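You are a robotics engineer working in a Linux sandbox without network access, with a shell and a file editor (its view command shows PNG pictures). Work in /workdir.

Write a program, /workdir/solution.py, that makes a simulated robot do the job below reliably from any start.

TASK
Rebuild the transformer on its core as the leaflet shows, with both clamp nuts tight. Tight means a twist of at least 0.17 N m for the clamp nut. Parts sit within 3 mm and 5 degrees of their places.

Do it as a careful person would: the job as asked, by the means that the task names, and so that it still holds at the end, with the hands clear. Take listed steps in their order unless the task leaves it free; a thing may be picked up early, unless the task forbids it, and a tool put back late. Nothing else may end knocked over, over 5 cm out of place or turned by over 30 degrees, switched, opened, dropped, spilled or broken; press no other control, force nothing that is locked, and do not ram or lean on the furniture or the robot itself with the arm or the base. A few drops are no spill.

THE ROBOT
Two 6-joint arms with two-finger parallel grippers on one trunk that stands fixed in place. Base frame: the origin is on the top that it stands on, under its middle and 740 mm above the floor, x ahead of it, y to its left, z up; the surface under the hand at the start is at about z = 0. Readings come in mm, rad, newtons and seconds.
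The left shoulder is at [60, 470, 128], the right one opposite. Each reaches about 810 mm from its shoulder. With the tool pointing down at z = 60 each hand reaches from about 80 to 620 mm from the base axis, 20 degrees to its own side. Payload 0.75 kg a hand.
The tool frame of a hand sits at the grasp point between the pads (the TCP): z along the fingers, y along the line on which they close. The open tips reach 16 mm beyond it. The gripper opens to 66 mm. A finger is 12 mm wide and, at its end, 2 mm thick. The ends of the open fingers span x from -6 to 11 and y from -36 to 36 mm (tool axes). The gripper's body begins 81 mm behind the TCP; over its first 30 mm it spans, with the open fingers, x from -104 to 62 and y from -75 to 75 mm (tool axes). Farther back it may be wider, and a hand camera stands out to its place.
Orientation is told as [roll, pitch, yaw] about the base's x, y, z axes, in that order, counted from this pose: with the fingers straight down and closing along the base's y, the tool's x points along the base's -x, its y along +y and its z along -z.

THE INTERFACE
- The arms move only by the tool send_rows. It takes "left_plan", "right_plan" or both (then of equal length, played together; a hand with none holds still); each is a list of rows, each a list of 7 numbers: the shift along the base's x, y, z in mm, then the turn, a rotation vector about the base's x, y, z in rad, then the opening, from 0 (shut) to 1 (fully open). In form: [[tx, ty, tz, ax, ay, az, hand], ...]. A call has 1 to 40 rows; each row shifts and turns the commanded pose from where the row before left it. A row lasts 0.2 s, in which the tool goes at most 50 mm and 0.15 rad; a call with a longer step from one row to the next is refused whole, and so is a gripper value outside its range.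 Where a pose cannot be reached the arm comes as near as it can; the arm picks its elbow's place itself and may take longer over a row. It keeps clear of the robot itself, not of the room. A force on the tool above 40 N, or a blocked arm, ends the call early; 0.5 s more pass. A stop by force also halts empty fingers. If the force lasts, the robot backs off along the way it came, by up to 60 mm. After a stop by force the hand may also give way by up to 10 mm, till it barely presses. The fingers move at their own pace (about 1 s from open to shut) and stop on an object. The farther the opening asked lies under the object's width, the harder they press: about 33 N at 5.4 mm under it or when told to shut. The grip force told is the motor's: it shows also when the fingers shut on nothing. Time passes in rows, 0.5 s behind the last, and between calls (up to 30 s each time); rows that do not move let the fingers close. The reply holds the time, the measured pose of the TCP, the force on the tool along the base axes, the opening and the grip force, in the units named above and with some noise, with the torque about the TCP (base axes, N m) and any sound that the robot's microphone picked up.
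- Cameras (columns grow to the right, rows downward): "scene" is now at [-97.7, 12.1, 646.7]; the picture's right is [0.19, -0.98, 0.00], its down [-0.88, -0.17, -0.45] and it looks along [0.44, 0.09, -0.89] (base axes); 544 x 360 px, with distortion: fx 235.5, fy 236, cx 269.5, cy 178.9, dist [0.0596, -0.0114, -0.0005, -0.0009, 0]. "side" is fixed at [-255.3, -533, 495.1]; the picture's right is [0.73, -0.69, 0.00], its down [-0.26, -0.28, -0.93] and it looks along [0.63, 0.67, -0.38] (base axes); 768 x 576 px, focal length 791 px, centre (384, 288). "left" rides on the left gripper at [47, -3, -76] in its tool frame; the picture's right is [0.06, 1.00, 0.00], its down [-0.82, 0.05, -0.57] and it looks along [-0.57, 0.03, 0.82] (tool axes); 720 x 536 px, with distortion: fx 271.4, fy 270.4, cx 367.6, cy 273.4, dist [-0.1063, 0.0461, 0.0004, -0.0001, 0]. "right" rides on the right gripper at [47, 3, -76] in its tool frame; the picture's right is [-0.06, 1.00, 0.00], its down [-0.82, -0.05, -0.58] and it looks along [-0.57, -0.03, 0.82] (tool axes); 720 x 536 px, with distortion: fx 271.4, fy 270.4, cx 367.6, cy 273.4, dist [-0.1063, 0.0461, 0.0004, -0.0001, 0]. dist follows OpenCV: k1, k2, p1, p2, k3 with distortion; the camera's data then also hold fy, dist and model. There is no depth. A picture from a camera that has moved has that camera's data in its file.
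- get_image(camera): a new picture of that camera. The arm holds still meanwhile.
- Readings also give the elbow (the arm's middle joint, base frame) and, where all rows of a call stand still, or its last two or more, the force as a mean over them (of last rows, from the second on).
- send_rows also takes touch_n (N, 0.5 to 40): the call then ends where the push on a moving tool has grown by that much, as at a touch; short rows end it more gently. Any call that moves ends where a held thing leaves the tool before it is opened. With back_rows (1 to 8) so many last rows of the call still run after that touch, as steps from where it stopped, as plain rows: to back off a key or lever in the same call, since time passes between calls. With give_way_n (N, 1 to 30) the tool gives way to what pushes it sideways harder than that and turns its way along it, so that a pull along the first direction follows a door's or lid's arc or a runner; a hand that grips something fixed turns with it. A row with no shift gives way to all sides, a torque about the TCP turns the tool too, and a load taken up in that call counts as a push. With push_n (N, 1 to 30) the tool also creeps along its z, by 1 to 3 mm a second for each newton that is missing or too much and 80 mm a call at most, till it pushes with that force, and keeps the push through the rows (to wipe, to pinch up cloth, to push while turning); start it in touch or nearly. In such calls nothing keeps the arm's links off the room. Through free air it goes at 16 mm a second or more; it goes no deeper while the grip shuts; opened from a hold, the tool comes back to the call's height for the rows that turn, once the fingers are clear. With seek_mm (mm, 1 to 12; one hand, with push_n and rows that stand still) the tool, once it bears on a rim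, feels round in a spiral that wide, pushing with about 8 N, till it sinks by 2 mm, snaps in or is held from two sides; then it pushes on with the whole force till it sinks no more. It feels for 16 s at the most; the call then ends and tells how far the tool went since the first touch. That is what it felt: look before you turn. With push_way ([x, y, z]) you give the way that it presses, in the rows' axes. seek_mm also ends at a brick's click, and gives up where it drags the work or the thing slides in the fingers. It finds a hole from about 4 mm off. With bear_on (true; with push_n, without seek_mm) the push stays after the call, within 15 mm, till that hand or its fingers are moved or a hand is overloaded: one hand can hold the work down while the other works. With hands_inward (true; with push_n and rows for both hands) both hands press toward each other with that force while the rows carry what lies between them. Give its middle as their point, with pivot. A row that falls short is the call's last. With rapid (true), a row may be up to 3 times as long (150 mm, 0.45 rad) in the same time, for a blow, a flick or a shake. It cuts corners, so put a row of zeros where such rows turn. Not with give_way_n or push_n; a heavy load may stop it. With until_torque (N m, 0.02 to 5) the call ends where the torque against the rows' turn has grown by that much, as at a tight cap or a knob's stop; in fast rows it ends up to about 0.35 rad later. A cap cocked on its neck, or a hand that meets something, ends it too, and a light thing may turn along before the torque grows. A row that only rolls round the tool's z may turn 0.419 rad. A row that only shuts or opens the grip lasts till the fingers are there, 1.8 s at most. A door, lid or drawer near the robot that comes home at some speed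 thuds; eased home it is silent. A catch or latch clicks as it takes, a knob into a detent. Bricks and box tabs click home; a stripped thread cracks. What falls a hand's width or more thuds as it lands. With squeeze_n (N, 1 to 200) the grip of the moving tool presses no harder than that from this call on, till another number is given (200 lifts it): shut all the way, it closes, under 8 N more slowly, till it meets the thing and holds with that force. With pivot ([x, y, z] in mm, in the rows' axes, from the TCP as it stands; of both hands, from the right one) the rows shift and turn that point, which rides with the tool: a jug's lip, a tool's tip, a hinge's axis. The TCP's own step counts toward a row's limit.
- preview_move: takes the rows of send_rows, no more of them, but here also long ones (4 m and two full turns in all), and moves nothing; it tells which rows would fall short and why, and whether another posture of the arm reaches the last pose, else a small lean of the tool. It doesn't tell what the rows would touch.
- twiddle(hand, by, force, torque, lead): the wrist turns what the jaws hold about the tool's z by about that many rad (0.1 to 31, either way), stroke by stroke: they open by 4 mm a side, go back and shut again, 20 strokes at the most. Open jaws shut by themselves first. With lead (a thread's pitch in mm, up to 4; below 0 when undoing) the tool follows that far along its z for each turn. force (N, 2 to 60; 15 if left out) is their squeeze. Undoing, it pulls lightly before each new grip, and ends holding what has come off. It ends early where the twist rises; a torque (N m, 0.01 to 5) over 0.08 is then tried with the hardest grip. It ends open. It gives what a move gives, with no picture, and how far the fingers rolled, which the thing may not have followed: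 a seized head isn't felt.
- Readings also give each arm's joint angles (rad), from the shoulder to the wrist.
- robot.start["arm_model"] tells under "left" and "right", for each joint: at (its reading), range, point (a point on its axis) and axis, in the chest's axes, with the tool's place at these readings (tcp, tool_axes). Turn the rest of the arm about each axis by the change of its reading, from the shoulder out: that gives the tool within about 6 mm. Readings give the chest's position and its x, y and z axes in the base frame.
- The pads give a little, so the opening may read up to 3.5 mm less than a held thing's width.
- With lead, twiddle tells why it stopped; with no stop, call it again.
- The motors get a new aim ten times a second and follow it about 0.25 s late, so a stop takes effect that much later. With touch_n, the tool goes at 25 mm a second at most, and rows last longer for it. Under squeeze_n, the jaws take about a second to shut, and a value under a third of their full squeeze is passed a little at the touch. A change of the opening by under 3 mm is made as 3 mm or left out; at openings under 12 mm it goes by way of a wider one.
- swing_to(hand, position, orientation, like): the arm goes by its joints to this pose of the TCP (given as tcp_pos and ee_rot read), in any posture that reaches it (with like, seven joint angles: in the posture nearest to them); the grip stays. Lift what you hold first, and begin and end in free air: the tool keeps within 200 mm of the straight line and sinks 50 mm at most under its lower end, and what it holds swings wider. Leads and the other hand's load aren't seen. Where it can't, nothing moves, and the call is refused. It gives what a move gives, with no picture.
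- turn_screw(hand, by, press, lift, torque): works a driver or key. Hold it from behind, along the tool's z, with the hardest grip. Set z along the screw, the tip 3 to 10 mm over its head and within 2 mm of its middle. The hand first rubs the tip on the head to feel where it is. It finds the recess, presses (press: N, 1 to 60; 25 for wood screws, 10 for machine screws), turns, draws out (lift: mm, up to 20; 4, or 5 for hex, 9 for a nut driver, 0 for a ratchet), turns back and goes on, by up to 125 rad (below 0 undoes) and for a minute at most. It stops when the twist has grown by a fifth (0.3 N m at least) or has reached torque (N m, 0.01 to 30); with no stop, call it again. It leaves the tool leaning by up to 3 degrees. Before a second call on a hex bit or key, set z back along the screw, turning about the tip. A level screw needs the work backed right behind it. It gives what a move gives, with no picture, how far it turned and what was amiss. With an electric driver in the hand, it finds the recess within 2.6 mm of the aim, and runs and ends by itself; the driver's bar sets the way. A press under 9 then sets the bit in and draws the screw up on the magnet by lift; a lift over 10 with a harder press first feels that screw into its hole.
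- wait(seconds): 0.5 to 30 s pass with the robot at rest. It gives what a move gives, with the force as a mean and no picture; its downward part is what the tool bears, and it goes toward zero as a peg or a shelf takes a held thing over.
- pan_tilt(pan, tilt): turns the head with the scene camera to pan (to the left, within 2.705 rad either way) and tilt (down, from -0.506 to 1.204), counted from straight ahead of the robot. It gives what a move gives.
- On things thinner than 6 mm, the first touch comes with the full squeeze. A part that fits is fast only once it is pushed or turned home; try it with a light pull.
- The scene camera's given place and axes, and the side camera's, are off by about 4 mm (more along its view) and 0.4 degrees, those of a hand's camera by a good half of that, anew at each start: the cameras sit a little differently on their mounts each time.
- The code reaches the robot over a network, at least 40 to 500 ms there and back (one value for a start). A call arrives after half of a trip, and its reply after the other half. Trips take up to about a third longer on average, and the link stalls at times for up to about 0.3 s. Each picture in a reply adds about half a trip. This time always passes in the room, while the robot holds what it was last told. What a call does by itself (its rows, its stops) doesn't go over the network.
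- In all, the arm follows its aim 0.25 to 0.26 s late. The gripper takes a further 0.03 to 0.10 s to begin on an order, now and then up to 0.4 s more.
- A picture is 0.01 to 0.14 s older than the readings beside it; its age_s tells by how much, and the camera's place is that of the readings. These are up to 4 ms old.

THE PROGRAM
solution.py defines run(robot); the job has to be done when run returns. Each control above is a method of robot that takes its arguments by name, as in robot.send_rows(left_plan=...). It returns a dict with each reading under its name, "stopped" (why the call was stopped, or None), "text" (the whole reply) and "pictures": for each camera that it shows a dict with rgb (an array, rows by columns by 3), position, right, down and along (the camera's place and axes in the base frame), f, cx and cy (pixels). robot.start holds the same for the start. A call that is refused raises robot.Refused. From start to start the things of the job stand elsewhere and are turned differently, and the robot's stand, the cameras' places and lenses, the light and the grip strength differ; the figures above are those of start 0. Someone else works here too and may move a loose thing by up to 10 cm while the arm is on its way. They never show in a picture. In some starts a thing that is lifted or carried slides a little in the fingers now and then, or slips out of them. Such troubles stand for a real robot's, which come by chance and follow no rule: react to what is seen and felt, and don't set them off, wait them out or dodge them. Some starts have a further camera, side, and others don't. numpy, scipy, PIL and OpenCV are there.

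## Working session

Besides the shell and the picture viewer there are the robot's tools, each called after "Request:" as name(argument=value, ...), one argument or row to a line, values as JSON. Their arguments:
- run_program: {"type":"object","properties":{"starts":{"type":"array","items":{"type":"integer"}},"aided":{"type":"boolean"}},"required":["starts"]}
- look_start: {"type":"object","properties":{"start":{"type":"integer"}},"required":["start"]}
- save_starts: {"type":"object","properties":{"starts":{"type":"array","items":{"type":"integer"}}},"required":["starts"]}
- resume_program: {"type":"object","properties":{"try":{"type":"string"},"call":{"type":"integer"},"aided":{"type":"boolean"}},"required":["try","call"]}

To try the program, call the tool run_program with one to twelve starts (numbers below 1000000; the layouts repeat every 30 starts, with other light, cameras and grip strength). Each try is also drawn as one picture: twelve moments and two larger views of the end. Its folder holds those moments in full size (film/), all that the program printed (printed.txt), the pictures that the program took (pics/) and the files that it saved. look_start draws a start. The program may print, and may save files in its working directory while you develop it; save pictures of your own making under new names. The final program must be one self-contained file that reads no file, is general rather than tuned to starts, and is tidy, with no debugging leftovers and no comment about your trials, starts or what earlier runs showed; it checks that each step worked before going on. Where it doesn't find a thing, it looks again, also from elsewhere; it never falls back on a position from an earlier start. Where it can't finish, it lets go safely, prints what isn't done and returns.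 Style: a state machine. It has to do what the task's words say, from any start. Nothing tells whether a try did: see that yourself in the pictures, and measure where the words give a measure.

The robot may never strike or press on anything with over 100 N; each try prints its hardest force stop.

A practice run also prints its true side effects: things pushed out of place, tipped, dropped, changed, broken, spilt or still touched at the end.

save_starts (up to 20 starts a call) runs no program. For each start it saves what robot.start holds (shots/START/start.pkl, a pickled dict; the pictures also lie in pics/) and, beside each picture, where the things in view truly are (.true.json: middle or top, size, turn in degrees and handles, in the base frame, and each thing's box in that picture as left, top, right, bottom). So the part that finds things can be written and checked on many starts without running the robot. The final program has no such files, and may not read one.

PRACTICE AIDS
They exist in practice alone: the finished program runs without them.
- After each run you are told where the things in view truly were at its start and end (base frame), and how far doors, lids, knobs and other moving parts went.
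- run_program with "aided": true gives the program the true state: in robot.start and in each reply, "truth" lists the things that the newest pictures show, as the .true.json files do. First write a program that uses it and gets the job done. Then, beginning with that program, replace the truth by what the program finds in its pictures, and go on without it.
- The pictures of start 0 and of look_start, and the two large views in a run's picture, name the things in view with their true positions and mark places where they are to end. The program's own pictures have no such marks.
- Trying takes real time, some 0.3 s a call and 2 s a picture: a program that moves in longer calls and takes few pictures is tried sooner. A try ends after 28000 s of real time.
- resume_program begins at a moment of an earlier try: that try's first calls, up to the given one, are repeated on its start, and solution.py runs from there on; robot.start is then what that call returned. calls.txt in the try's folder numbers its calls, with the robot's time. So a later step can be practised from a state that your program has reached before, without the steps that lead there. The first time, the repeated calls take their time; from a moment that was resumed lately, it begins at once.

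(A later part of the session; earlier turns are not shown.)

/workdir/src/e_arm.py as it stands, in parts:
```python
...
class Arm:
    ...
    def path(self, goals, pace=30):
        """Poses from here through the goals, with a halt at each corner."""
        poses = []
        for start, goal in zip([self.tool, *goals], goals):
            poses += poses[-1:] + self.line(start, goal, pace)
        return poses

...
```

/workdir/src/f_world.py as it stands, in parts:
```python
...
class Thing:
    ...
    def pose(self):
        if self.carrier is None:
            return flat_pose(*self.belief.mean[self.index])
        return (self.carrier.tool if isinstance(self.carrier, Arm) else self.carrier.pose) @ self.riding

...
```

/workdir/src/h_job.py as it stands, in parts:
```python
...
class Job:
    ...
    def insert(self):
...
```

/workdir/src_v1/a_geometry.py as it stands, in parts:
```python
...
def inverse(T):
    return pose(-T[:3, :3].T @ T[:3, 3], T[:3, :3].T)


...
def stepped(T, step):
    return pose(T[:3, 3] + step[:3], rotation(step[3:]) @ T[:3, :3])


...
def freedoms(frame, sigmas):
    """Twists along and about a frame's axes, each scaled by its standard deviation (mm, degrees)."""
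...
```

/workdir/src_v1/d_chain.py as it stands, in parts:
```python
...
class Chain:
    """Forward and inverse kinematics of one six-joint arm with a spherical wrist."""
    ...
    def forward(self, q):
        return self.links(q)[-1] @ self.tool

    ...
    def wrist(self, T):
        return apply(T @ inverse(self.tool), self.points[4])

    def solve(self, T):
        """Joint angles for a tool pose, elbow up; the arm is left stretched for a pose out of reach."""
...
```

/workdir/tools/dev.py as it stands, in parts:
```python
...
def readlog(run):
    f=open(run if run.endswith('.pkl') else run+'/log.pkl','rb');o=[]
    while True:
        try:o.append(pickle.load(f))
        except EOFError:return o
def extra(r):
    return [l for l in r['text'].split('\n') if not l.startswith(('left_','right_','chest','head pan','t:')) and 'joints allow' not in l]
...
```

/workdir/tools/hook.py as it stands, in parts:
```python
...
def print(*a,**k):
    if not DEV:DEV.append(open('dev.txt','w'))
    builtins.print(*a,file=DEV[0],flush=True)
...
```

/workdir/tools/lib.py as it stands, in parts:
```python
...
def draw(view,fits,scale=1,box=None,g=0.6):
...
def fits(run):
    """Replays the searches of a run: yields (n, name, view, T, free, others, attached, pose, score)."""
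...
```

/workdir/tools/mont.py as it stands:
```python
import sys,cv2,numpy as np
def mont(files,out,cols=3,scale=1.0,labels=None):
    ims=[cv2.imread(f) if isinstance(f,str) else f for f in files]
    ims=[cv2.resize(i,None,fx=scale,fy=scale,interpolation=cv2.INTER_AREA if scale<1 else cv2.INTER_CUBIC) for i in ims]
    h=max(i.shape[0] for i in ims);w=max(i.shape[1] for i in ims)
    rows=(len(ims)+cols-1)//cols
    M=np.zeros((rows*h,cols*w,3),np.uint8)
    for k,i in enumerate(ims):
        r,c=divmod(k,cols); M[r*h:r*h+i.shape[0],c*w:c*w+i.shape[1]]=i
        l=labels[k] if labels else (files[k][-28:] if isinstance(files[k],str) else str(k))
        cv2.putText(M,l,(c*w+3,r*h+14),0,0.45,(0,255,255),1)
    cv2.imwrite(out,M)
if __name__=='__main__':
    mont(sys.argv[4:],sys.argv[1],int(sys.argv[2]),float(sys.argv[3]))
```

Request:
run_program(
  starts=[0,1,2,5],
  aided=true,
)

```text
start 0: the program ran to its end; ended at 814 s after 449 calls; force stops 0; side effects: none; picture: runs/027_start0/film.png
truly, at the start (base frame, mm): transformer core middle [378.0, 6.0, 53.0], turned -99.0 degrees; bare winding middle [185.0, 239.0, 10.0], turned -40.0 degrees; taped winding middle [203.0, 6.0, 10.0], turned 174.0 degrees; iron yoke middle [364.0, 213.0, 8.0], turned -132.0 degrees; clamp bar middle [468.0, 90.0, 5.0], turned -90.0 degrees; small iron shunt middle [260.0, 122.0, 5.0], turned 100.0 degrees; small iron shunt middle [440.0, -139.0, 5.0], turned -158.0 degrees; clamp nut middle [443.0, -211.0, 7.0], turned 48.0 degrees; clamp nut middle [257.0, -84.0, 7.0], turned -138.0 degrees; leaflet middle [665.0, 39.0, 133.0], turned -89.0 degrees
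truly, at the end (base frame, mm): transformer core middle [356.0, 29.0, 53.0], turned -97.0 degrees; bare winding middle [356.0, 30.0, 33.0], turned -98.0 degrees; taped winding middle [356.0, 30.0, 61.0], turned 83.0 degrees; iron yoke middle [370.0, 207.0, 16.0], turned -150.0 degrees; clamp bar middle [468.0, 90.0, 5.0], turned -90.0 degrees; small iron shunt middle [354.0, 5.0, 47.0], turned 83.0 degrees; small iron shunt middle [360.0, 52.0, 47.0], turned -97.0 degrees; clamp nut middle [443.0, -211.0, 7.0], turned 48.0 degrees; clamp nut middle [257.0, -84.0, 7.0], turned -138.0 degrees
c177 the shunt rests on the rim
c238 CARRY: the part slipped out of the fingers
c245 TAKE: the yoke isn't where it was
c252 TAKE: the yoke isn't where it was
c261 TAKE: the yoke isn't where it was
c270 TAKE: the yoke isn't where it was
c279 TAKE: the yoke isn't where it was
c288 TAKE: the yoke isn't where it was
c297 TAKE: the yoke isn't where it was
c306 TAKE: the yoke isn't where it was
c315 TAKE: the yoke isn't where it was
c326 TAKE: the yoke isn't where it was
c333 TAKE: the yoke isn't where it was
c340 TAKE: the yoke isn't where it was
c349 TAKE: the yoke isn't where it was
c358 TAKE: the yoke isn't where it was
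c367 TAKE: the yoke isn't where it was
c376 TAKE: the yoke isn't where it was
c387 TAKE: the yoke isn't where it was
c394 TAKE: the yoke isn't where it was
c401 TAKE: the yoke isn't where it was
c410 TAKE: the yoke isn't where it was
c419 TAKE: the yoke isn't where it was
c430 TAKE: the yoke isn't where it was
c437 TAKE: the yoke isn't where it was
c444 TAKE: the yoke isn't where it was
c449 Not done: the yoke isn't fitted; the clamp bar isn't fitted; the nut isn't fitted; the nut isn't fitted
real 686 s

start 1: the program ran to its end; ended at 586 s after 437 calls; force stops 0; side effects: none; picture: runs/027_start1/film.png
truly, at the start (base frame, mm): transformer core middle [229.0, 151.0, 53.0], turned -100.0 degrees; bare winding middle [452.0, 261.0, 10.0], turned -57.0 degrees; taped winding middle [228.0, -154.0, 10.0], turned 176.0 degrees; iron yoke middle [361.0, 118.0, 8.0], turned 75.0 degrees; clamp bar middle [484.0, 21.0, 5.0], turned 116.0 degrees; small iron shunt middle [491.0, -163.0, 5.0], turned 134.0 degrees; small iron shunt middle [406.0, -157.0, 5.0], turned 158.0 degrees; clamp nut middle [400.0, -22.0, 7.0], turned -3.0 degrees; clamp nut middle [287.0, -83.0, 7.0], turned -119.0 degrees; leaflet middle [671.0, 47.0, 133.0], turned -89.0 degrees
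truly, at the end (base frame, mm): transformer core middle [229.0, 151.0, 53.0], turned -100.0 degrees; bare winding middle [229.0, 150.0, 33.0], turned -100.0 degrees; taped winding middle [228.0, 151.0, 61.0], turned -100.0 degrees; iron yoke middle [229.0, 149.0, 79.0], turned 80.0 degrees; clamp bar middle [228.0, 151.0, 92.0], turned 80.0 degrees; small iron shunt middle [233.0, 174.0, 47.0], turned -100.0 degrees; small iron shunt middle [224.0, 126.0, 47.0], turned -100.0 degrees; clamp nut middle [240.0, 218.0, 109.0], turned 9.0 degrees; clamp nut middle [217.0, 84.0, 109.0], turned 4.0 degrees
c437 Done; the nuts hold 0.20 and 0.20 N m.
real 563 s

start 2: the program ran to its end; ended at 567 s after 422 calls; force stops 0; side effects: none; picture: runs/027_start2/film.png
truly, at the start (base frame, mm): transformer core middle [299.0, 0.0, 53.0], turned -21.0 degrees; bare winding middle [289.0, 270.0, 10.0], turned 90.0 degrees; taped winding middle [325.0, -157.0, 10.0], turned 153.0 degrees; iron yoke middle [413.0, 276.0, 8.0], turned 43.0 degrees; clamp bar middle [464.0, 48.0, 5.0], turned -84.0 degrees; small iron shunt middle [317.0, -267.0, 5.0], turned -66.0 degrees; small iron shunt middle [514.0, -195.0, 5.0], turned -131.0 degrees; clamp nut middle [335.0, 198.0, 7.0], turned -46.0 degrees; clamp nut middle [233.0, -109.0, 7.0], turned -4.0 degrees; leaflet middle [654.0, 57.0, 133.0], turned -88.0 degrees
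truly, at the end (base frame, mm): transformer core middle [299.0, -1.0, 53.0], turned -21.0 degrees; bare winding middle [299.0, -1.0, 33.0], turned 159.0 degrees; taped winding middle [299.0, -1.0, 61.0], turned 159.0 degrees; iron yoke middle [300.0, -2.0, 79.0], turned -21.0 degrees; clamp bar middle [300.0, -2.0, 92.0], turned -21.0 degrees; small iron shunt middle [278.0, 9.0, 47.0], turned 159.0 degrees; small iron shunt middle [323.0, -9.0, 47.0], turned 159.0 degrees; clamp nut middle [236.0, 24.0, 109.0], turned -14.0 degrees; clamp nut middle [363.0, -25.0, 109.0], turned 31.0 degrees
c112 CHECK: the shunt doesn't lie in its seat
c250 TAKE: the yoke isn't where it was
c386 the nut rests on the rim
c422 Done; the nuts hold 0.20 and 0.20 N m.
real 555 s

start 5: the program ran to its end; ended at 690 s after 408 calls; force stops 0; side effects: none; picture: runs/027_start5/film.png
truly, at the start (base frame, mm): transformer core middle [391.0, 15.0, 53.0], turned 81.0 degrees; bare winding middle [419.0, 222.0, 10.0], turned 86.0 degrees; taped winding middle [202.0, -103.0, 10.0], turned -105.0 degrees; iron yoke middle [290.0, 232.0, 8.0], turned 137.0 degrees; clamp bar middle [523.0, 203.0, 5.0], turned 93.0 degrees; small iron shunt middle [284.0, -103.0, 5.0], turned 82.0 degrees; small iron shunt middle [358.0, -303.0, 5.0], turned 152.0 degrees; clamp nut middle [223.0, 62.0, 7.0], turned -82.0 degrees; clamp nut middle [419.0, -242.0, 7.0], turned -168.0 degrees; leaflet middle [605.0, -137.0, 133.0], turned -87.0 degrees
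truly, at the end (base frame, mm): transformer core middle [369.0, 37.0, 53.0], turned 82.0 degrees; bare winding middle [369.0, 37.0, 33.0], turned 82.0 degrees; taped winding middle [369.0, 37.0, 61.0], turned -98.0 degrees; iron yoke middle [369.0, 36.0, 79.0], turned 82.0 degrees; clamp bar middle [369.0, 38.0, 92.0], turned 82.0 degrees; small iron shunt middle [365.0, 14.0, 47.0], turned 82.0 degrees; small iron shunt middle [374.0, 61.0, 47.0], turned -98.0 degrees; clamp nut middle [378.0, 105.0, 109.0], turned -33.0 degrees; clamp nut middle [359.0, -30.0, 109.0], turned -104.0 degrees
c172 TAKE: the taped winding isn't where it was
c408 Done; the nuts hold 0.20 and 0.20 N m.
real 600 s
```

```bash
cd /workdir; awk '/call 22[0-9]/,/call 246/' runs/027_start0/dev.txt | cut -c1-190 | tail -32; python - <<'E'
import sys; sys.path.insert(0,'tools')
from lib import *
L=readlog('runs/027_start0')
for i in (236,237,238):
    k,kw,r=L[i]
    print(i,k,r['t'],r['left_tcp_pos'],r['left_opening'],r['stopped'],extra(r))
print(np.round(L[238][1]['left_plan'],2))
print([t for t in L[243][2]['truth'] if 'yoke' in t['name']])
E
sed -n 236,239p runs/027_start0/calls.txt
```

```text
    move [372 210  84] err [-1.8  1.4  1.3  0.  -0.2 -0. ] F [-5  5  0] 
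    v104 c428 yoke s0.36 n170 chi8 [-7.8  3.7  0.   0.   0.   2.4]
== PLAN call 428 651s t=772 
== TAKE call 428 652s t=772 ('left', 'yoke', array([365., 214.]), 'lean 0', 'seat', '0.0')
    move [365 214  84] err [-1.5 -0.4  1.  -0.  -0.3 -0.2] F [ 8 -5  1] 
    v105 c430 yoke s0.33 n170 chi1 [ 0.6 -0.5  0.  -0.  -0.  -0.1]
!! TAKE: the yoke isn't where it was
== RECOVER call 430 654s t=774 
    move [366 216 190] err [ 0.6 -0.7 -1.8 -0.   0.2 -0.2] F [ 1  0 -4] 
== SURVEY call 433 657s t=780 
    move [280 451 230] err [0.4 0.  0.  0.1 0.4 0.1] F [ 6 -1  2] 
== PLAN call 435 662s t=782 
== TAKE call 435 662s t=782 ('left', 'yoke', array([368., 210.]), 'lean 0', 'seat', '0.0')
    move [368 210  84] err [ 0.1  1.   0.7 -0.4 -0.3  0.4] F [-6  5  1] 
    v106 c437 yoke s0.34 n169 chi2 [-1.9  3.7 -0.   0.   0.   2.2]
!! TAKE: the yoke isn't where it was
== RECOVER call 437 667s t=789 
    move [367 211 190] err [ 0.4 -0.9 -1.9  0.1  0.4 -0.3] F [ 1 -1 -5] 
== SURVEY call 440 669s t=794 
    move [280 451 230] err [-0.   0.4 -1.4  0.   0.3  0.1] F [6 0 2] 
== PLAN call 442 675s t=797 
== TAKE call 442 675s t=797 ('left', 'yoke', array([368., 210.]), 'lean 0', 'seat', '0.0')
    move [368 210  84] err [-0.6  1.1  1.3 -0.1 -0.3  0.1] F [-5  5  0] 
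    v107 c444 yoke s0.35 n169 chi2 [-2.2  3.4 -0.   0.   0.   2.2]
!! TAKE: the yoke isn't where it was
== RECOVER call 444 680s t=804 
    move [368 211 190] err [ 0.1 -0.3 -0.3  0.1  0.3 -0.2] F [ 1 -1 -4] 
== SURVEY call 447 682s t=810 
    move [280 451 230] err [ 0.3  0.9 -1.1 -0.   0.4  0.2] F [ 6 -1  2] 
== PLAN call 449 686s t=813 
== FINISH call 449 686s t=813 
!! Not done: the yoke isn't fitted; the clamp bar isn't fitted; the nut isn't fitted; the nut isn't fitted
236 send_rows 389.1 [362.6, 215.6, 22.5] 50.0 None []
237 send_rows 390.7 [362.7, 216.5, 22.5] 31.5 None []
238 send_rows 393.4 [359.7, 214.9, 165.7] 0.0 stopped in row 6 (left hand): the held thing left the tool; the commanded pose is now the measured one ['stopped in row 6 (left hand): the held thing left the tool; the commanded pose is now the measured one']
[[ 3.220e+00 -3.450e+00  3.994e+01 -2.000e-02 -2.000e-02 -1.000e-02
   0.000e+00]
 [-1.550e+00  4.600e-01  2.893e+01 -0.000e+00  0.000e+00 -1.000e-02
   0.000e+00]
 [-1.520e+00  5.500e-01  2.889e+01 -0.000e+00  0.000e+00 -1.000e-02
   0.000e+00]
 [-1.470e+00  6.500e-01  2.885e+01 -0.000e+00  0.000e+00 -1.000e-02
   0.000e+00]
 [-1.420e+00  7.500e-01  2.880e+01 -0.000e+00  0.000e+00 -1.000e-02
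   0.000e+00]
 [ 0.000e+00  0.000e+00  0.000e+00  0.000e+00  0.000e+00  0.000e+00
   0.000e+00]
 [-3.800e-01 -1.068e+01 -7.640e+00  1.000e-02  1.000e-02 -1.300e-01
   0.000e+00]
 [-4.300e-01 -9.120e+00  1.900e-01 -0.000e+00 -1.000e-02 -1.300e-01
   0.000e+00]
 [-4.200e-01 -9.120e+00  2.000e-01 -0.000e+00 -1.000e-02 -1.300e-01
   0.000e+00]
 [-4.200e-01 -9.110e+00  2.000e-01 -0.000e+00 -1.000e-02 -1.300e-01
   0.000e+00]
 [-4.100e-01 -9.110e+00  2.100e-01 -0.000e+00 -1.000e-02 -1.300e-01
   0.000e+00]
 [-4.100e-01 -9.110e+00  2.100e-01 -0.000e+00 -1.000e-02 -1.300e-01
   0.000e+00]
 [-4.000e-01 -9.110e+00  2.200e-01 -0.000e+00 -1.000e-02 -1.300e-01
   0.000e+00]
 [-4.000e-01 -9.110e+00  2.200e-01 -0.000e+00 -1.000e-02 -1.300e-01
   0.000e+00]
 [-4.000e-01 -9.100e+00  2.200e-01 -0.000e+00 -1.000e-02 -1.300e-01
   0.000e+00]
 [-3.900e-01 -9.100e+00  2.300e-01 -0.000e+00 -1.000e-02 -1.300e-01
   0.000e+00]
 [-3.900e-01 -9.090e+00  2.300e-01 -1.000e-02 -1.000e-02 -1.300e-01
   0.000e+00]
 [-3.900e-01 -9.090e+00  2.300e-01 -1.000e-02 -1.000e-02 -1.300e-01
   0.000e+00]
 [-3.800e-01 -9.080e+00  2.400e-01 -1.000e-02 -1.000e-02 -1.300e-01
   0.000e+00]
 [-3.800e-01 -9.070e+00  2.400e-01 -1.000e-02 -1.000e-02 -1.300e-01
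   0.000e+00]
 [-3.800e-01 -9.060e+00  2.400e-01 -1.000e-02 -1.000e-02 -1.300e-01
   0.000e+00]
 [-3.800e-01 -9.050e+00  2.400e-01 -1.000e-02 -1.000e-02 -1.300e-01
   0.000e+00]
 [-3.700e-01 -9.040e+00  2.400e-01 -1.000e-02 -1.000e-02 -1.300e-01
   0.000e+00]
 [-3.700e-01 -9.020e+00  2.400e-01 -1.000e-02 -1.000e-02 -1.300e-01
   0.000e+00]
 [-3.700e-01 -8.990e+00  2.400e-01 -1.000e-02 -1.000e-02 -1.300e-01
   0.000e+00]
 [-3.600e-01 -8.960e+00  2.300e-01 -1.000e-02 -1.000e-02 -1.300e-01
   0.000e+00]
 [ 0.000e+00  0.000e+00  0.000e+00  0.000e+00  0.000e+00  0.000e+00
   0.000e+00]
 [-6.900e-01  7.400e-01 -1.291e+01 -2.000e-02 -1.000e-02  1.000e-02
   0.000e+00]
 [ 0.000e+00  0.000e+00  0.000e+00  0.000e+00  0.000e+00  0.000e+00
   0.000e+00]]
[{'name': 'iron yoke', 'centre': [370.0, 207.0, 16.0], 'size': [96.0, 32.0, 16.0], 'yaw': -150.0, 'tilt': 90, 'foot_top_z': [0.0, 32.0]}]
236 389.1 s send_rows
237 390.7 s send_rows
238 393.4 s send_rows
239 394.7 s send_rows
```

```bash
cd /workdir && grep -B42 -A3 "!! CHECK" runs/027_start2/dev.txt | cut -c1-170 | tail -32; echo; grep -B7 -A8 "!! TAKE" runs/027_start2/dev.txt | cut -c1-170; grep -B12 -A2 "!! the nut" runs/027_start2/dev.txt | cut -c1-170
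```

```text
    v037 c81 core s0.79 n371 chi0 [ 0.4 -0.3  0.  -0.1 -0.   0. ]
    v038 c81 shunt s0.88 n70 chi0 [-0.8  0.3  0.3 -0.1 -0.2  0.1]
    part vs seat [ 3.6  1.3 79.7  0.1  0.3  0.2]
    move [320 -12 105] err [-2.6  0.4 -0.3 -0.2  0.5  0.3] F [1 2 2] 
== ALIGN call 82 122s t=132 
    v039 c83 core s0.81 n339 chi1 [ 0.1 -0.3  0.3  0.  -0.  -0. ]
    v040 c83 shunt s0.72 n70 chi0 [-0.2  0.1  0.3 -0.   0.1  0. ]
    part vs seat [-2.6 -0.9 43.3 -0.3  0.3 -0.2]
    move [320 -12  98] err [-1.8 -0.  -1.4 -0.   0.2  0. ] F [1 2 3] 
    nudge True 6 calls [ 0.09 -0.01 -1.01] [ 0.3 -0.3 -0.1]
    v041 c91 core s0.79 n363 chi1 [-0.4 -0.5  0.  -0.1  0.   0. ]
    v042 c91 shunt s0.72 n70 chi0 [-0.2 -0.   0.3 -0.  -0.1  0. ]
    part vs seat [-0.1 -0.6 34.1  0.3 -0.1  0.1]
    nudge True 9 calls [-0.26  0.28 -1.03] [ 0.4 -0.3 -0.1]
== INSERT call 100 142s t=151 
    dip 3.1 [-0.8  0.1 30.4  0.4 -0.2  0.1] F [2 5 3]
    dip 4.0 [ 0.2  1.8 26.5  1.2 -0.5  0. ] F [ -7 -11  -1]
    dip 1.4 [ 0.4  2.9 25.   1.7 -0.5  0. ] F [ -6 -12  -3]
    move [320 -12  76] err [-1.3 -3.2 -2.2 -0.3  0.4 -0.2] F [ 8 15 -2] 
    move [320 -12  68] err [-0.1 -0.1  0.1 -0.2  0.2  0. ] F [ 8 14 -1] 
    move [320 -12  61] err [-0.  -0.6 -1.6 -0.1 -0.   0.3] F [-2 -4  4] 
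    dip 0.1 [ 0.1 -1.   1.5 -0.2 -0.1 -0.3] F [1 3 9]
    dip 0.1 [ 0.1 -1.4  1.4 -0.3 -0.  -0.4] F [-3 -4  5]
    move [321  -9 104] err [ 1.2  2.4  1.5  0.5 -0.1 -0.1] F [ 2  0 -4] 
== CHECK call 111 155s t=163 
    v043 c112 core s0.83 n443 chi0 [ 0.  -0.1 -0.1 -0.  -0.1  0. ]
    v044 c112 shunt s0.46 n49 chi5 [ 1.8  2.8  0.2 -0.1  0.1  0. ]
    judge shunt False [-0.7 -3.2  0.2]
!! CHECK: the shunt doesn't lie in its seat
== RECOVER call 112 157s t=163 
    move [322 -11 190] err [ 1.6  2.3 -0.3 -0.1  0.   0.1] F [ -9 -14  -6] 
== SURVEY call 115 159s t=168 

== PLAN call 245 315s t=326 
== TAKE call 245 315s t=326 ('left', 'yoke', array([411., 274.]), 'lean 0', 'seat', '0.0')
    move [ 280 -451  230] err [ 0.7 -0.9 -0.1 -0.2 -0.4  0.2] F [ 0  0 -3] 
    move [411 274  84] err [ 0.7  3.7  0.9  0.2  0.5 -0. ] F [-7  4  0] 
    v078 c248 yoke s0.40 n169 chi1 [-1.5  2.6  0.3  0.  -0.   1.3]
    move [409 277  44] err [-3.2  1.4 -0.6 -0.   0.  -0. ] F [ 1 -1  3] 
    v079 c250 yoke s0.36 n170 chi0 [ 0.   0.2  0.3  0.  -0.   0.1]
!! TAKE: the yoke isn't where it was
== RECOVER call 250 323s t=336 
    move [413 275 190] err [ 1.9 -0.4  0.6 -0.   0.   0.3] F [ 2  0 -4] 
== SURVEY call 253 325s t=341 
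    move [280 451 230] err [ 0.3  1.2 -3.6  0.1  0.2 -0.1] F [ 6 -2  3] 
== PLAN call 255 329s t=343 
== TAKE call 255 330s t=343 ('left', 'yoke', array([410., 275.]), 'lean 0', 'seat', '0.0')
    move [410 275  84] err [-0.7 -0.8  1.8  0.   0.   0. ] F [-7  4  0] 
    v080 c257 yoke s0.43 n169 chi1 [-1.   2.1  0.1  0.  -0.   1.3]
    v121 c381 nut s0.61 n52 chi0 [ 0.1 -0.1 -0.1 -0.1 -0.3  0. ]
    part vs seat [ 0.1  0.2 13.2  0.3  0.4 -0. ]
    nudge True 0 calls [ 0.18 -0.   -0.4 ] [0.4 0.3 0. ]
== INSERT call 381 495s t=511 
    dip 1.4 [ 1.1 -1.  11.8  0.   0.2  0. ] F [0 1 2]
    dip 3.4 [ 2.3 -2.3  8.4 -0.5 -0.3 -0. ] F [-4  9  0]
    dip -0.0 [ 2.3 -2.2  8.4 -0.5 -0.3 -0. ] F [-2  4  4]
    dip 0.0 [ 1.9 -1.8  8.4 -0.4 -0.3 -0. ] F [-4 10  5]
    v122 c386 core s0.74 n266 chi0 [-0.  0. -0. -0.  0.  0.]
    v123 c386 nut s0.62 n52 chi0 [0.1 0.  0.1 0.  0.4 0. ]
    part vs seat [ 1.8 -1.7  8.6 -0.3 -0.6 -0. ]
    judge nut False [ 1.8 -1.7  8.6]
!! the nut rests on the rim
    move [233  25 135] err [ 0.8 -1.9  3.2 -0.7 -0.3  0.1] F [ 1 -1 -5] 
== ALIGN call 388 506s t=520 
```

```bash
cd /workdir && cat > tools/t41.py <<'E'
import sys; sys.path.insert(0,'/workdir/tools')
from lib import *
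np.set_printoptions(suppress=True,linewidth=200,precision=1)
L=readlog('runs/'+sys.argv[1]);h=sys.argv[2];a,b=int(sys.argv[3]),int(sys.argv[4])
st=L[0][2];ch=Chain(st['arm_model'][h],np.array(st['chest position']))
aim=None
for i in range(1,b+1):
    k,kw,r=L[i]
    q=np.delete(r[h+'_joint angles'],2)
    if aim is None: aim=ch.forward(np.delete(st[h+'_joint angles'],2));aim=pose(aim[:3,3],DOWN)
    if k=='send_rows' and h+'_plan' in kw:
        for row in kw[h+'_plan']: aim=stepped(aim,np.array(row[:6]))
        if r['stopped']: aim=ch.forward(q)
    if i==a: q0=q.copy()
    if i>=a: print(i,k[:4],'q',(q-q0)*1000,'aim',(ch.solve(aim)-q0)*1000,'lead',(ch.solve(aim)-q)*1000,r[h+'_force'])
E
python tools/t41.py 027_start2 right 92 107; python tools/t41.py 027_start2 left 374 386;  python - <<'E'
import sys; sys.path.insert(0,'/workdir/tools')
from lib import *
ims=[cv2.imread('/workdir/runs/'+p) for p in ('027_start2/v078_yoke.jpg','027_start2/v079_yoke.jpg','027_start0/v106_yoke.jpg','027_start2/v044_shunt.jpg')]
cv2.imwrite('/workdir/view/a.png',np.vstack([np.hstack(ims[:2]),np.hstack(ims[2:])]))
E
```

```text
Traceback (most recent call last):
  File "/workdir/tools/t41.py", line 9, in <module>
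    q=np.delete(r[h+'_joint angles'],2)
                ~^^^^^^^^^^^^^^^^^^^
KeyError: 'right_joint angles'
Traceback (most recent call last):
  File "/workdir/tools/t41.py", line 9, in <module>
    q=np.delete(r[h+'_joint angles'],2)
                ~^^^^^^^^^^^^^^^^^^^
KeyError: 'left_joint angles'
```

View /workdir/view/a.png

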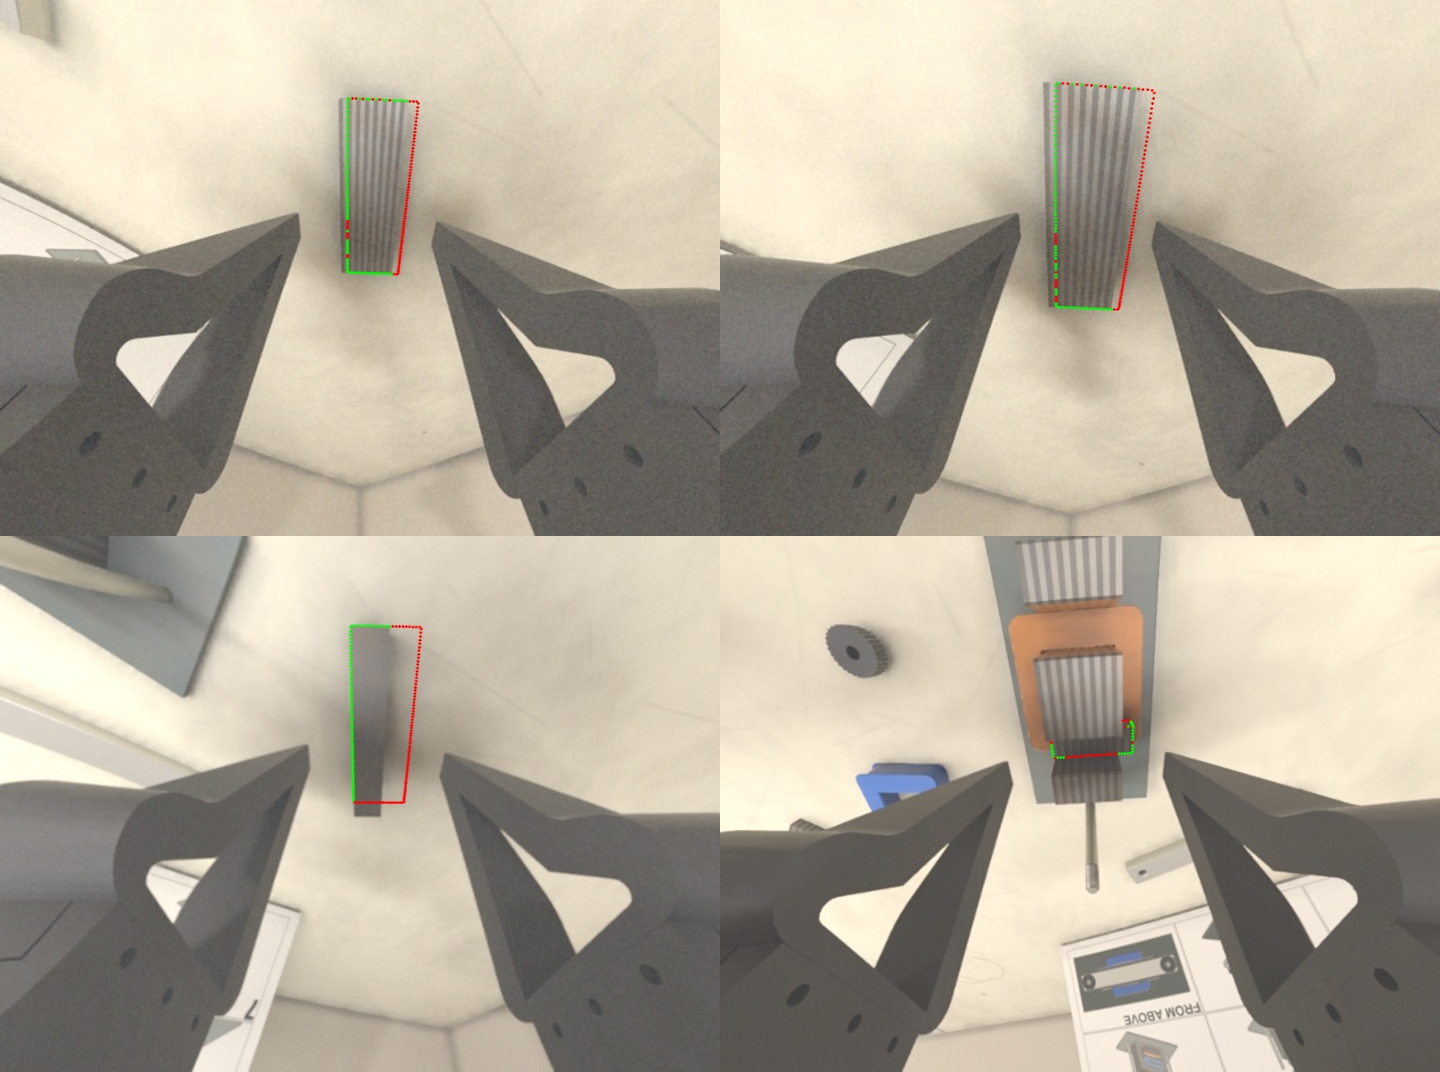

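```bash
cd /workdir && sed -i "s/    q=np.delete(r\[h+'_joint angles'\],2)/    if k!='send_rows': continue\n    q=np.delete(r[h+'_joint angles'],2)/" tools/t41.py && python tools/t41.py 027_start2 right 94 107; python tools/t41.py 027_start2 left 372 386; cat > tools/t42.py <<'E'
import sys; sys.path.insert(0,'/workdir/tools')
from lib import *
np.set_printoptions(suppress=True,linewidth=200,precision=1)
ims=[]
for n,name,v,T,free,o,a,P,sc in fits('027_start2'):
    if n in (78,79):
        for dy in (-4,-2,0,2,4):
            f=Fit(v,SHAPES[name],P@pose((0,dy,0)),freedoms(P,(1,.5,.5,.1,.1,.5)),o,spans=(2.5,));print(n,dy,round(f.score,2),(inverse(P)@f.pose)[:3,3])
            if n==79 and dy in(-4,4): ims.append(draw(v,[f],500,'auto',1))
    if n==44:
        for t in v.reply['truth']:
            if 'shunt' in t['name'] or 'core' in t['name']:print(t)
        f=Fit(v,SHAPES[name],T,free,o);print(f.score,f.amounts);ims.append(draw(v,[f],500,'auto'));ims.append(draw(v,[],4,(300,140,140,125)))
cv2.imwrite('view/a.png',np.hstack([cv2.copyMakeBorder(i,0,510-i.shape[0],0,5,0) for i in ims]))
E
python tools/t42.py
```

```text
94 send q [0. 0. 0. 0. 0. 0.] aim [-1.4 -5.5  9.1 -1.6 -9.4  6.4] lead [-1.4 -5.5  9.1 -1.6 -9.4  6.4] [-1.2, -2.0, 0.9]
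95 send q [ 0.  9. -4.  0.  5.  0.] aim [ -0.7  -5.5   9.   -1.5 -16.2   6.4] lead [ -0.7 -14.5  13.   -1.5 -21.2   6.4] [-6.3, -12.3, -2.9]
96 send q [ 0.  9. -4.  0.  0.  0.] aim [ -0.7 -35.4  10.8  -1.5 -19.2   6.4] lead [ -0.7 -44.4  14.8  -1.5 -19.2   6.4] [1.2, 2.8, -4.5]
97 send q [ 0.  2. -5. -2.  3.  0.] aim [ -0.7 -37.2  10.9  -1.6 -11.6   6.4] lead [ -0.7 -39.2  15.9   0.4 -14.6   6.4] [3.7, 6.4, -2.7]
98 send q [ 0.  2. -4. -2.  3.  0.] aim [ -0.7  -7.6   9.   -1.6 -10.8   6.5] lead [ -0.7  -9.6  13.    0.4 -13.8   6.5] [-0.6, -2.9, 1.1]
99 send q [ 0.  2. -4. -2.  3.  0.] aim [ -0.7  -5.5   8.8  -1.6 -10.8   6.5] lead [ -0.7  -7.5  12.8   0.4 -13.8   6.5] [0.9, 1.4, 1.8]
100 send q [ 0.  2. -4. -2.  3.  0.] aim [ -0.6  -3.7   8.7  -1.6 -10.7   6.5] lead [ -0.6  -5.7  12.7   0.4 -13.7   6.5] [0.7, 2.2, 3.0]
101 send q [ 0.  2.  7. -2. -7.  0.] aim [ -0.6   0.6   8.3  -1.6 -10.6   6.5] lead [-0.6 -1.4  1.3  0.4 -3.6  6.5] [2.3, 4.8, 3.1]
102 send q [ 0. 11.  7.  0.  0.  0.] aim [ -0.6   5.    8.   -1.6 -10.4   6.5] lead [ -0.6  -6.    1.   -1.6 -10.4   6.5] [-6.7, -10.7, -1.3]
103 send q [ 0. 14.  5.  0.  5.  0.] aim [ -0.6   9.4   7.7  -1.6 -10.3   6.6] lead [ -0.6  -4.6   2.7  -1.6 -15.3   6.6] [-6.5, -12.2, -3.2]
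104 send q [  3.  11.  35.  -7. -59.   3.] aim [  4.5 -25.4  56.3  -9.4 -85.3  13. ] lead [  1.5 -36.4  21.3  -2.4 -26.3  10. ] [8.0, 14.8, -1.6]
105 send q [  1.   7.  77.  -5. -94.   5.] aim [  -0.5  -24.9   89.7   -2.9 -112.    13. ] lead [ -1.5 -31.9  12.7   2.1 -18.    8. ] [8.1, 13.9, -0.7]
106 send q [   1.   18.   78.   -3. -103.    9.] aim [  -0.7   12.6   94.4   -2.1 -123.    12.2] lead [ -1.7  -5.4  16.4   0.9 -20.    3.2] [-2.4, -4.1, 3.5]
107 send q [   1.   18.   78.   -3. -105.    9.] aim [  -0.7   16.9   94.1   -2.1 -122.9   12.2] lead [ -1.7  -1.1  16.1   0.9 -17.9   3.2] [0.7, 2.6, 8.6]
{'name': 'transformer core', 'centre': [299.0, 0.0, 53.0], 'size': [176.0, 84.0, 106.0], 'yaw': -21.0, 'tilt': 0, 'foot_top_z': [0.0, 106.0]}
{'name': 'small iron shunt', 'centre': [317.0, -267.0, 5.0], 'size': [14.0, 40.0, 9.0], 'yaw': -66.0, 'tilt': 0, 'foot_top_z': [0.0, 9.0]}
{'name': 'small iron shunt', 'centre': [323.0, -6.0, 47.0], 'size': [14.0, 40.0, 9.0], 'yaw': 159.0, 'tilt': 0, 'foot_top_z': [42.0, 51.0]}
0.22415537971352295 [ 0.4 -0.   0.  -0.  -0.  -0.1]
78 -4 0.56 [ 0.  -3.9  0.3]
78 -2 0.19 [-0.  -2.2  0.2]
78 0 0.41 [-0.1  0.   0.3]
78 2 0.16 [0.  2.  0.2]
78 4 0.39 [0.  4.  0.2]
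79 -4 0.57 [-0.  -4.   0.2]
79 -2 0.18 [-0.  -1.6  0.1]
79 0 0.36 [-0.   0.   0.1]
79 2 0.14 [-0.   1.9  0.1]
79 4 0.33 [-0.   4.   0.1]Traceback (most recent call last):
  File "/workdir/tools/t41.py", line 16, in <module>
    if i>=a: print(i,k[:4],'q',(q-q0)*1000,'aim',(ch.solve(aim)-q0)*1000,'lead',(ch.solve(aim)-q)*1000,r[h+'_force'])
                                  ^^
NameError: name 'q0' is not defined. Did you mean: 'R0'?
```

View /workdir/view/a.png

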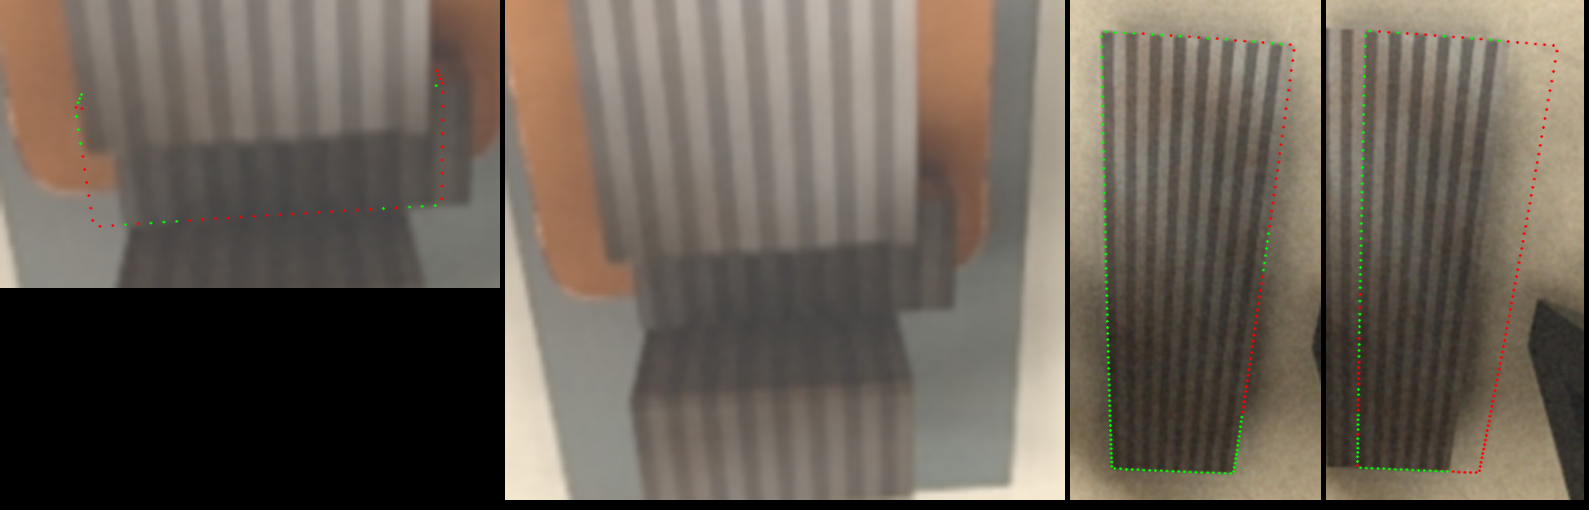

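```bash
cd /workdir && cat > tools/t43.py <<'E'
import sys; sys.path.insert(0,'/workdir/tools')
from lib import *
np.set_printoptions(suppress=True,linewidth=200,precision=0)
# small moves: joint jumps that the aims did not ask for
for run in sys.argv[1:]:
    L=readlog('runs/'+run);st=L[0][2]
    for h in('left','right'):
        ch=Chain(st['arm_model'][h],np.array(st['chest position']));aim=None;qp=np.delete(st[h+'_joint angles'],2);aim=pose(ch.forward(qp)[:3,3],DOWN);n=0;bad=[]
        for i,(k,kw,r) in enumerate(L):
            if k!='send_rows' or h+'_plan' not in kw: continue
            q=np.delete(r[h+'_joint angles'],2);a0=ch.solve(aim)
            for row in kw[h+'_plan']: aim=stepped(aim,np.array(row[:6]))
            if r['stopped']: aim=ch.forward(q)
            da=(ch.solve(aim)-a0)*1000;dq=(q-qp)*1000;qp=q
            if abs(da[2])<2.5 and abs(da).max()<40 and len(kw[h+'_plan'])<=3 and norm(np.array(kw[h+'_plan'])[:,:6])>0:
                n+=1
                if abs(dq[2])>3.5: bad.append((i,da[[1,2,4]],dq[[1,2,4]],round(norm(ch.wrist(ch.forward(q))-ch.shoulder)),r[h+'_tcp_pos'][2],r[h+'_opening']))
        print(run,h,n,len(bad))
        for b in bad[:14]:print('   ',*b)
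E
python tools/t43.py 027_start2 027_start5 027_start1
```

```text
027_start2 left 75 6
    282 [ 4. -0.  0.] [ 7. -7.  7.] 557 90.9 31.7
    305 [-0.  0.  8.] [0. 8. 0.] 567 124.1 23.4
    382 [30. -2.  1.] [0. 5. 0.] 519 126.8 22.8
    383 [ 5.  0. -0.] [5. 4. 5.] 518 123.4 22.8
    390 [ -1.  -2. -25.] [  0.  -9. -14.] 523 133.4 22.8
    402 [ 5.  0. -0.] [ 4.  4. -4.] 523 123.6 22.8
027_start2 right 110 11
    90 [-2.  0. -3.] [ 0. -7.  4.] 554 95.7 39.0
    95 [ 0. -0. -7.] [ 9. -4.  5.] 554 92.0 39.0
    101 [ 4. -0.  0.] [  0.  11. -10.] 553 92.0 39.0
    124 [ 4. -0.  0.] [ 2.  7. -7.] 549 63.7 58.0
    131 [ 5. -0.  0.] [ 0.  5. -7.] 554 96.9 39.0
    134 [ 0. -0. -7.] [ 5.  7. -8.] 553 89.9 39.0
    136 [-3.  0. -5.] [-2. -5.  3.] 553 93.4 39.0
    137 [ 0. -0. -4.] [ 0. -7. -1.] 554 95.7 39.0
    194 [ 4. -0.  0.] [ 0.  4. -3.] 539 62.6 39.0
    213 [ 5. -0. -2.] [ 7.  4. -2.] 553 97.5 57.6
    335 [ 2. -0. -5.] [ 0.  4. -9.] 570 132.6 23.2
027_start5 left 107 21
    27 [ 9. -1. 12.] [7. 5. 0.] 575 48.6 49.9
    43 [ 3. -0.  0.] [ 2.  5. -5.] 441 24.8 65.8
    57 [ 5. -1.  0.] [ 0.  8. -6.] 555 93.9 57.4
    60 [ 5. -1.  0.] [14. -7.  6.] 556 88.1 57.4
    129 [-0.  0. -3.] [  0.   4. -13.] 462 19.9 58.0
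    140 [ 6. -1.  0.] [ 2.  7. -8.] 539 97.0 38.9
    141 [ 2. -0.  0.] [ 0.  5. -4.] 539 95.7 38.9
    204 [ 4. -0.  0.] [ 0.  9. -7.] 505 24.1 65.8
    219 [ 3. -0.  0.] [ 2.  6. -3.] 556 100.2 57.4
    246 [ 0. -0. -3.] [ 2. -7.  5.] 555 96.7 31.6
    250 [  0.  -0. -14.] [  0.   5. -21.] 554 93.6 31.6
    253 [  0.  -0. -10.] [ -2. -11.   0.] 556 100.2 31.6
    258 [-29.   2.  -1.] [ 0. -4.  7.] 556 95.6 31.6
    281 [ 6. -1. -1.] [ 0.  7. -9.] 568 131.7 23.2
027_start5 right 45 10
    88 [ 4. -0.  0.] [ 2. 17. -9.] 591 85.7 38.9
    90 [ 4. -0.  0.] [ 7. -6.  2.] 591 83.2 38.9
    95 [ 4. -0.  0.] [  6. -12.  10.] 586 59.1 38.9
    311 [ 5. -0. -5.] [ 4.  4. -9.] 429 20.9 42.0
    325 [30. -2. -2.] [  2.   5. -10.] 566 128.8 22.9
    333 [ 1.  0. -9.] [ 10. -11.   5.] 568 128.2 22.9
    334 [ 4. -0.  0.] [ 0.  5. -9.] 567 126.1 22.9
    335 [ 4. -0.  0.] [ 2.  6. -7.] 566 124.4 22.9
    344 [15. -1. -3.] [ 9. -4. -3.] 568 120.0 40.0
    345 [-30.   1.  -1.] [  0. -10.   5.] 569 123.0 40.0
027_start1 left 131 11
    29 [ 4. -0.  0.] [ 3.  4. -3.] 444 26.1 66.0
    37 [ 7. -1. -2.] [ 2.  7. -9.] 396 101.4 57.7
    97 [ 6. -1. -3.] [ 5.  4. -9.] 411 95.3 39.0
    146 [ 3. -0.  8.] [ 2.  5. -2.] 512 24.2 58.0
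    155 [22. -1. -3.] [  6.   7. -10.] 376 93.9 39.0
    200 [ 4. -0.  0.] [ 2.  4. -5.] 511 28.4 65.8
    235 [ 6. -1.  0.] [ 5.  4. -5.] 394 99.1 31.7
    260 [ 5. -0.  0.] [ 3.  4. -7.] 467 28.5 23.1
    261 [ 5. -0.  0.] [ 0.  5. -7.] 466 26.9 23.1
    385 [ 6. -1.  0.] [  2.   7. -11.] 552 29.1 41.9
    386 [ 3. -0.  0.] [ 0.  5. -3.] 552 27.5 41.9
027_start1 right 24 2
    305 [ 4. -0.  0.] [ 2.  7. -5.] 462 17.9 42.1
    314 [ 5. -1.  0.] [ 1.  7. -9.] 472 16.4 23.1
```

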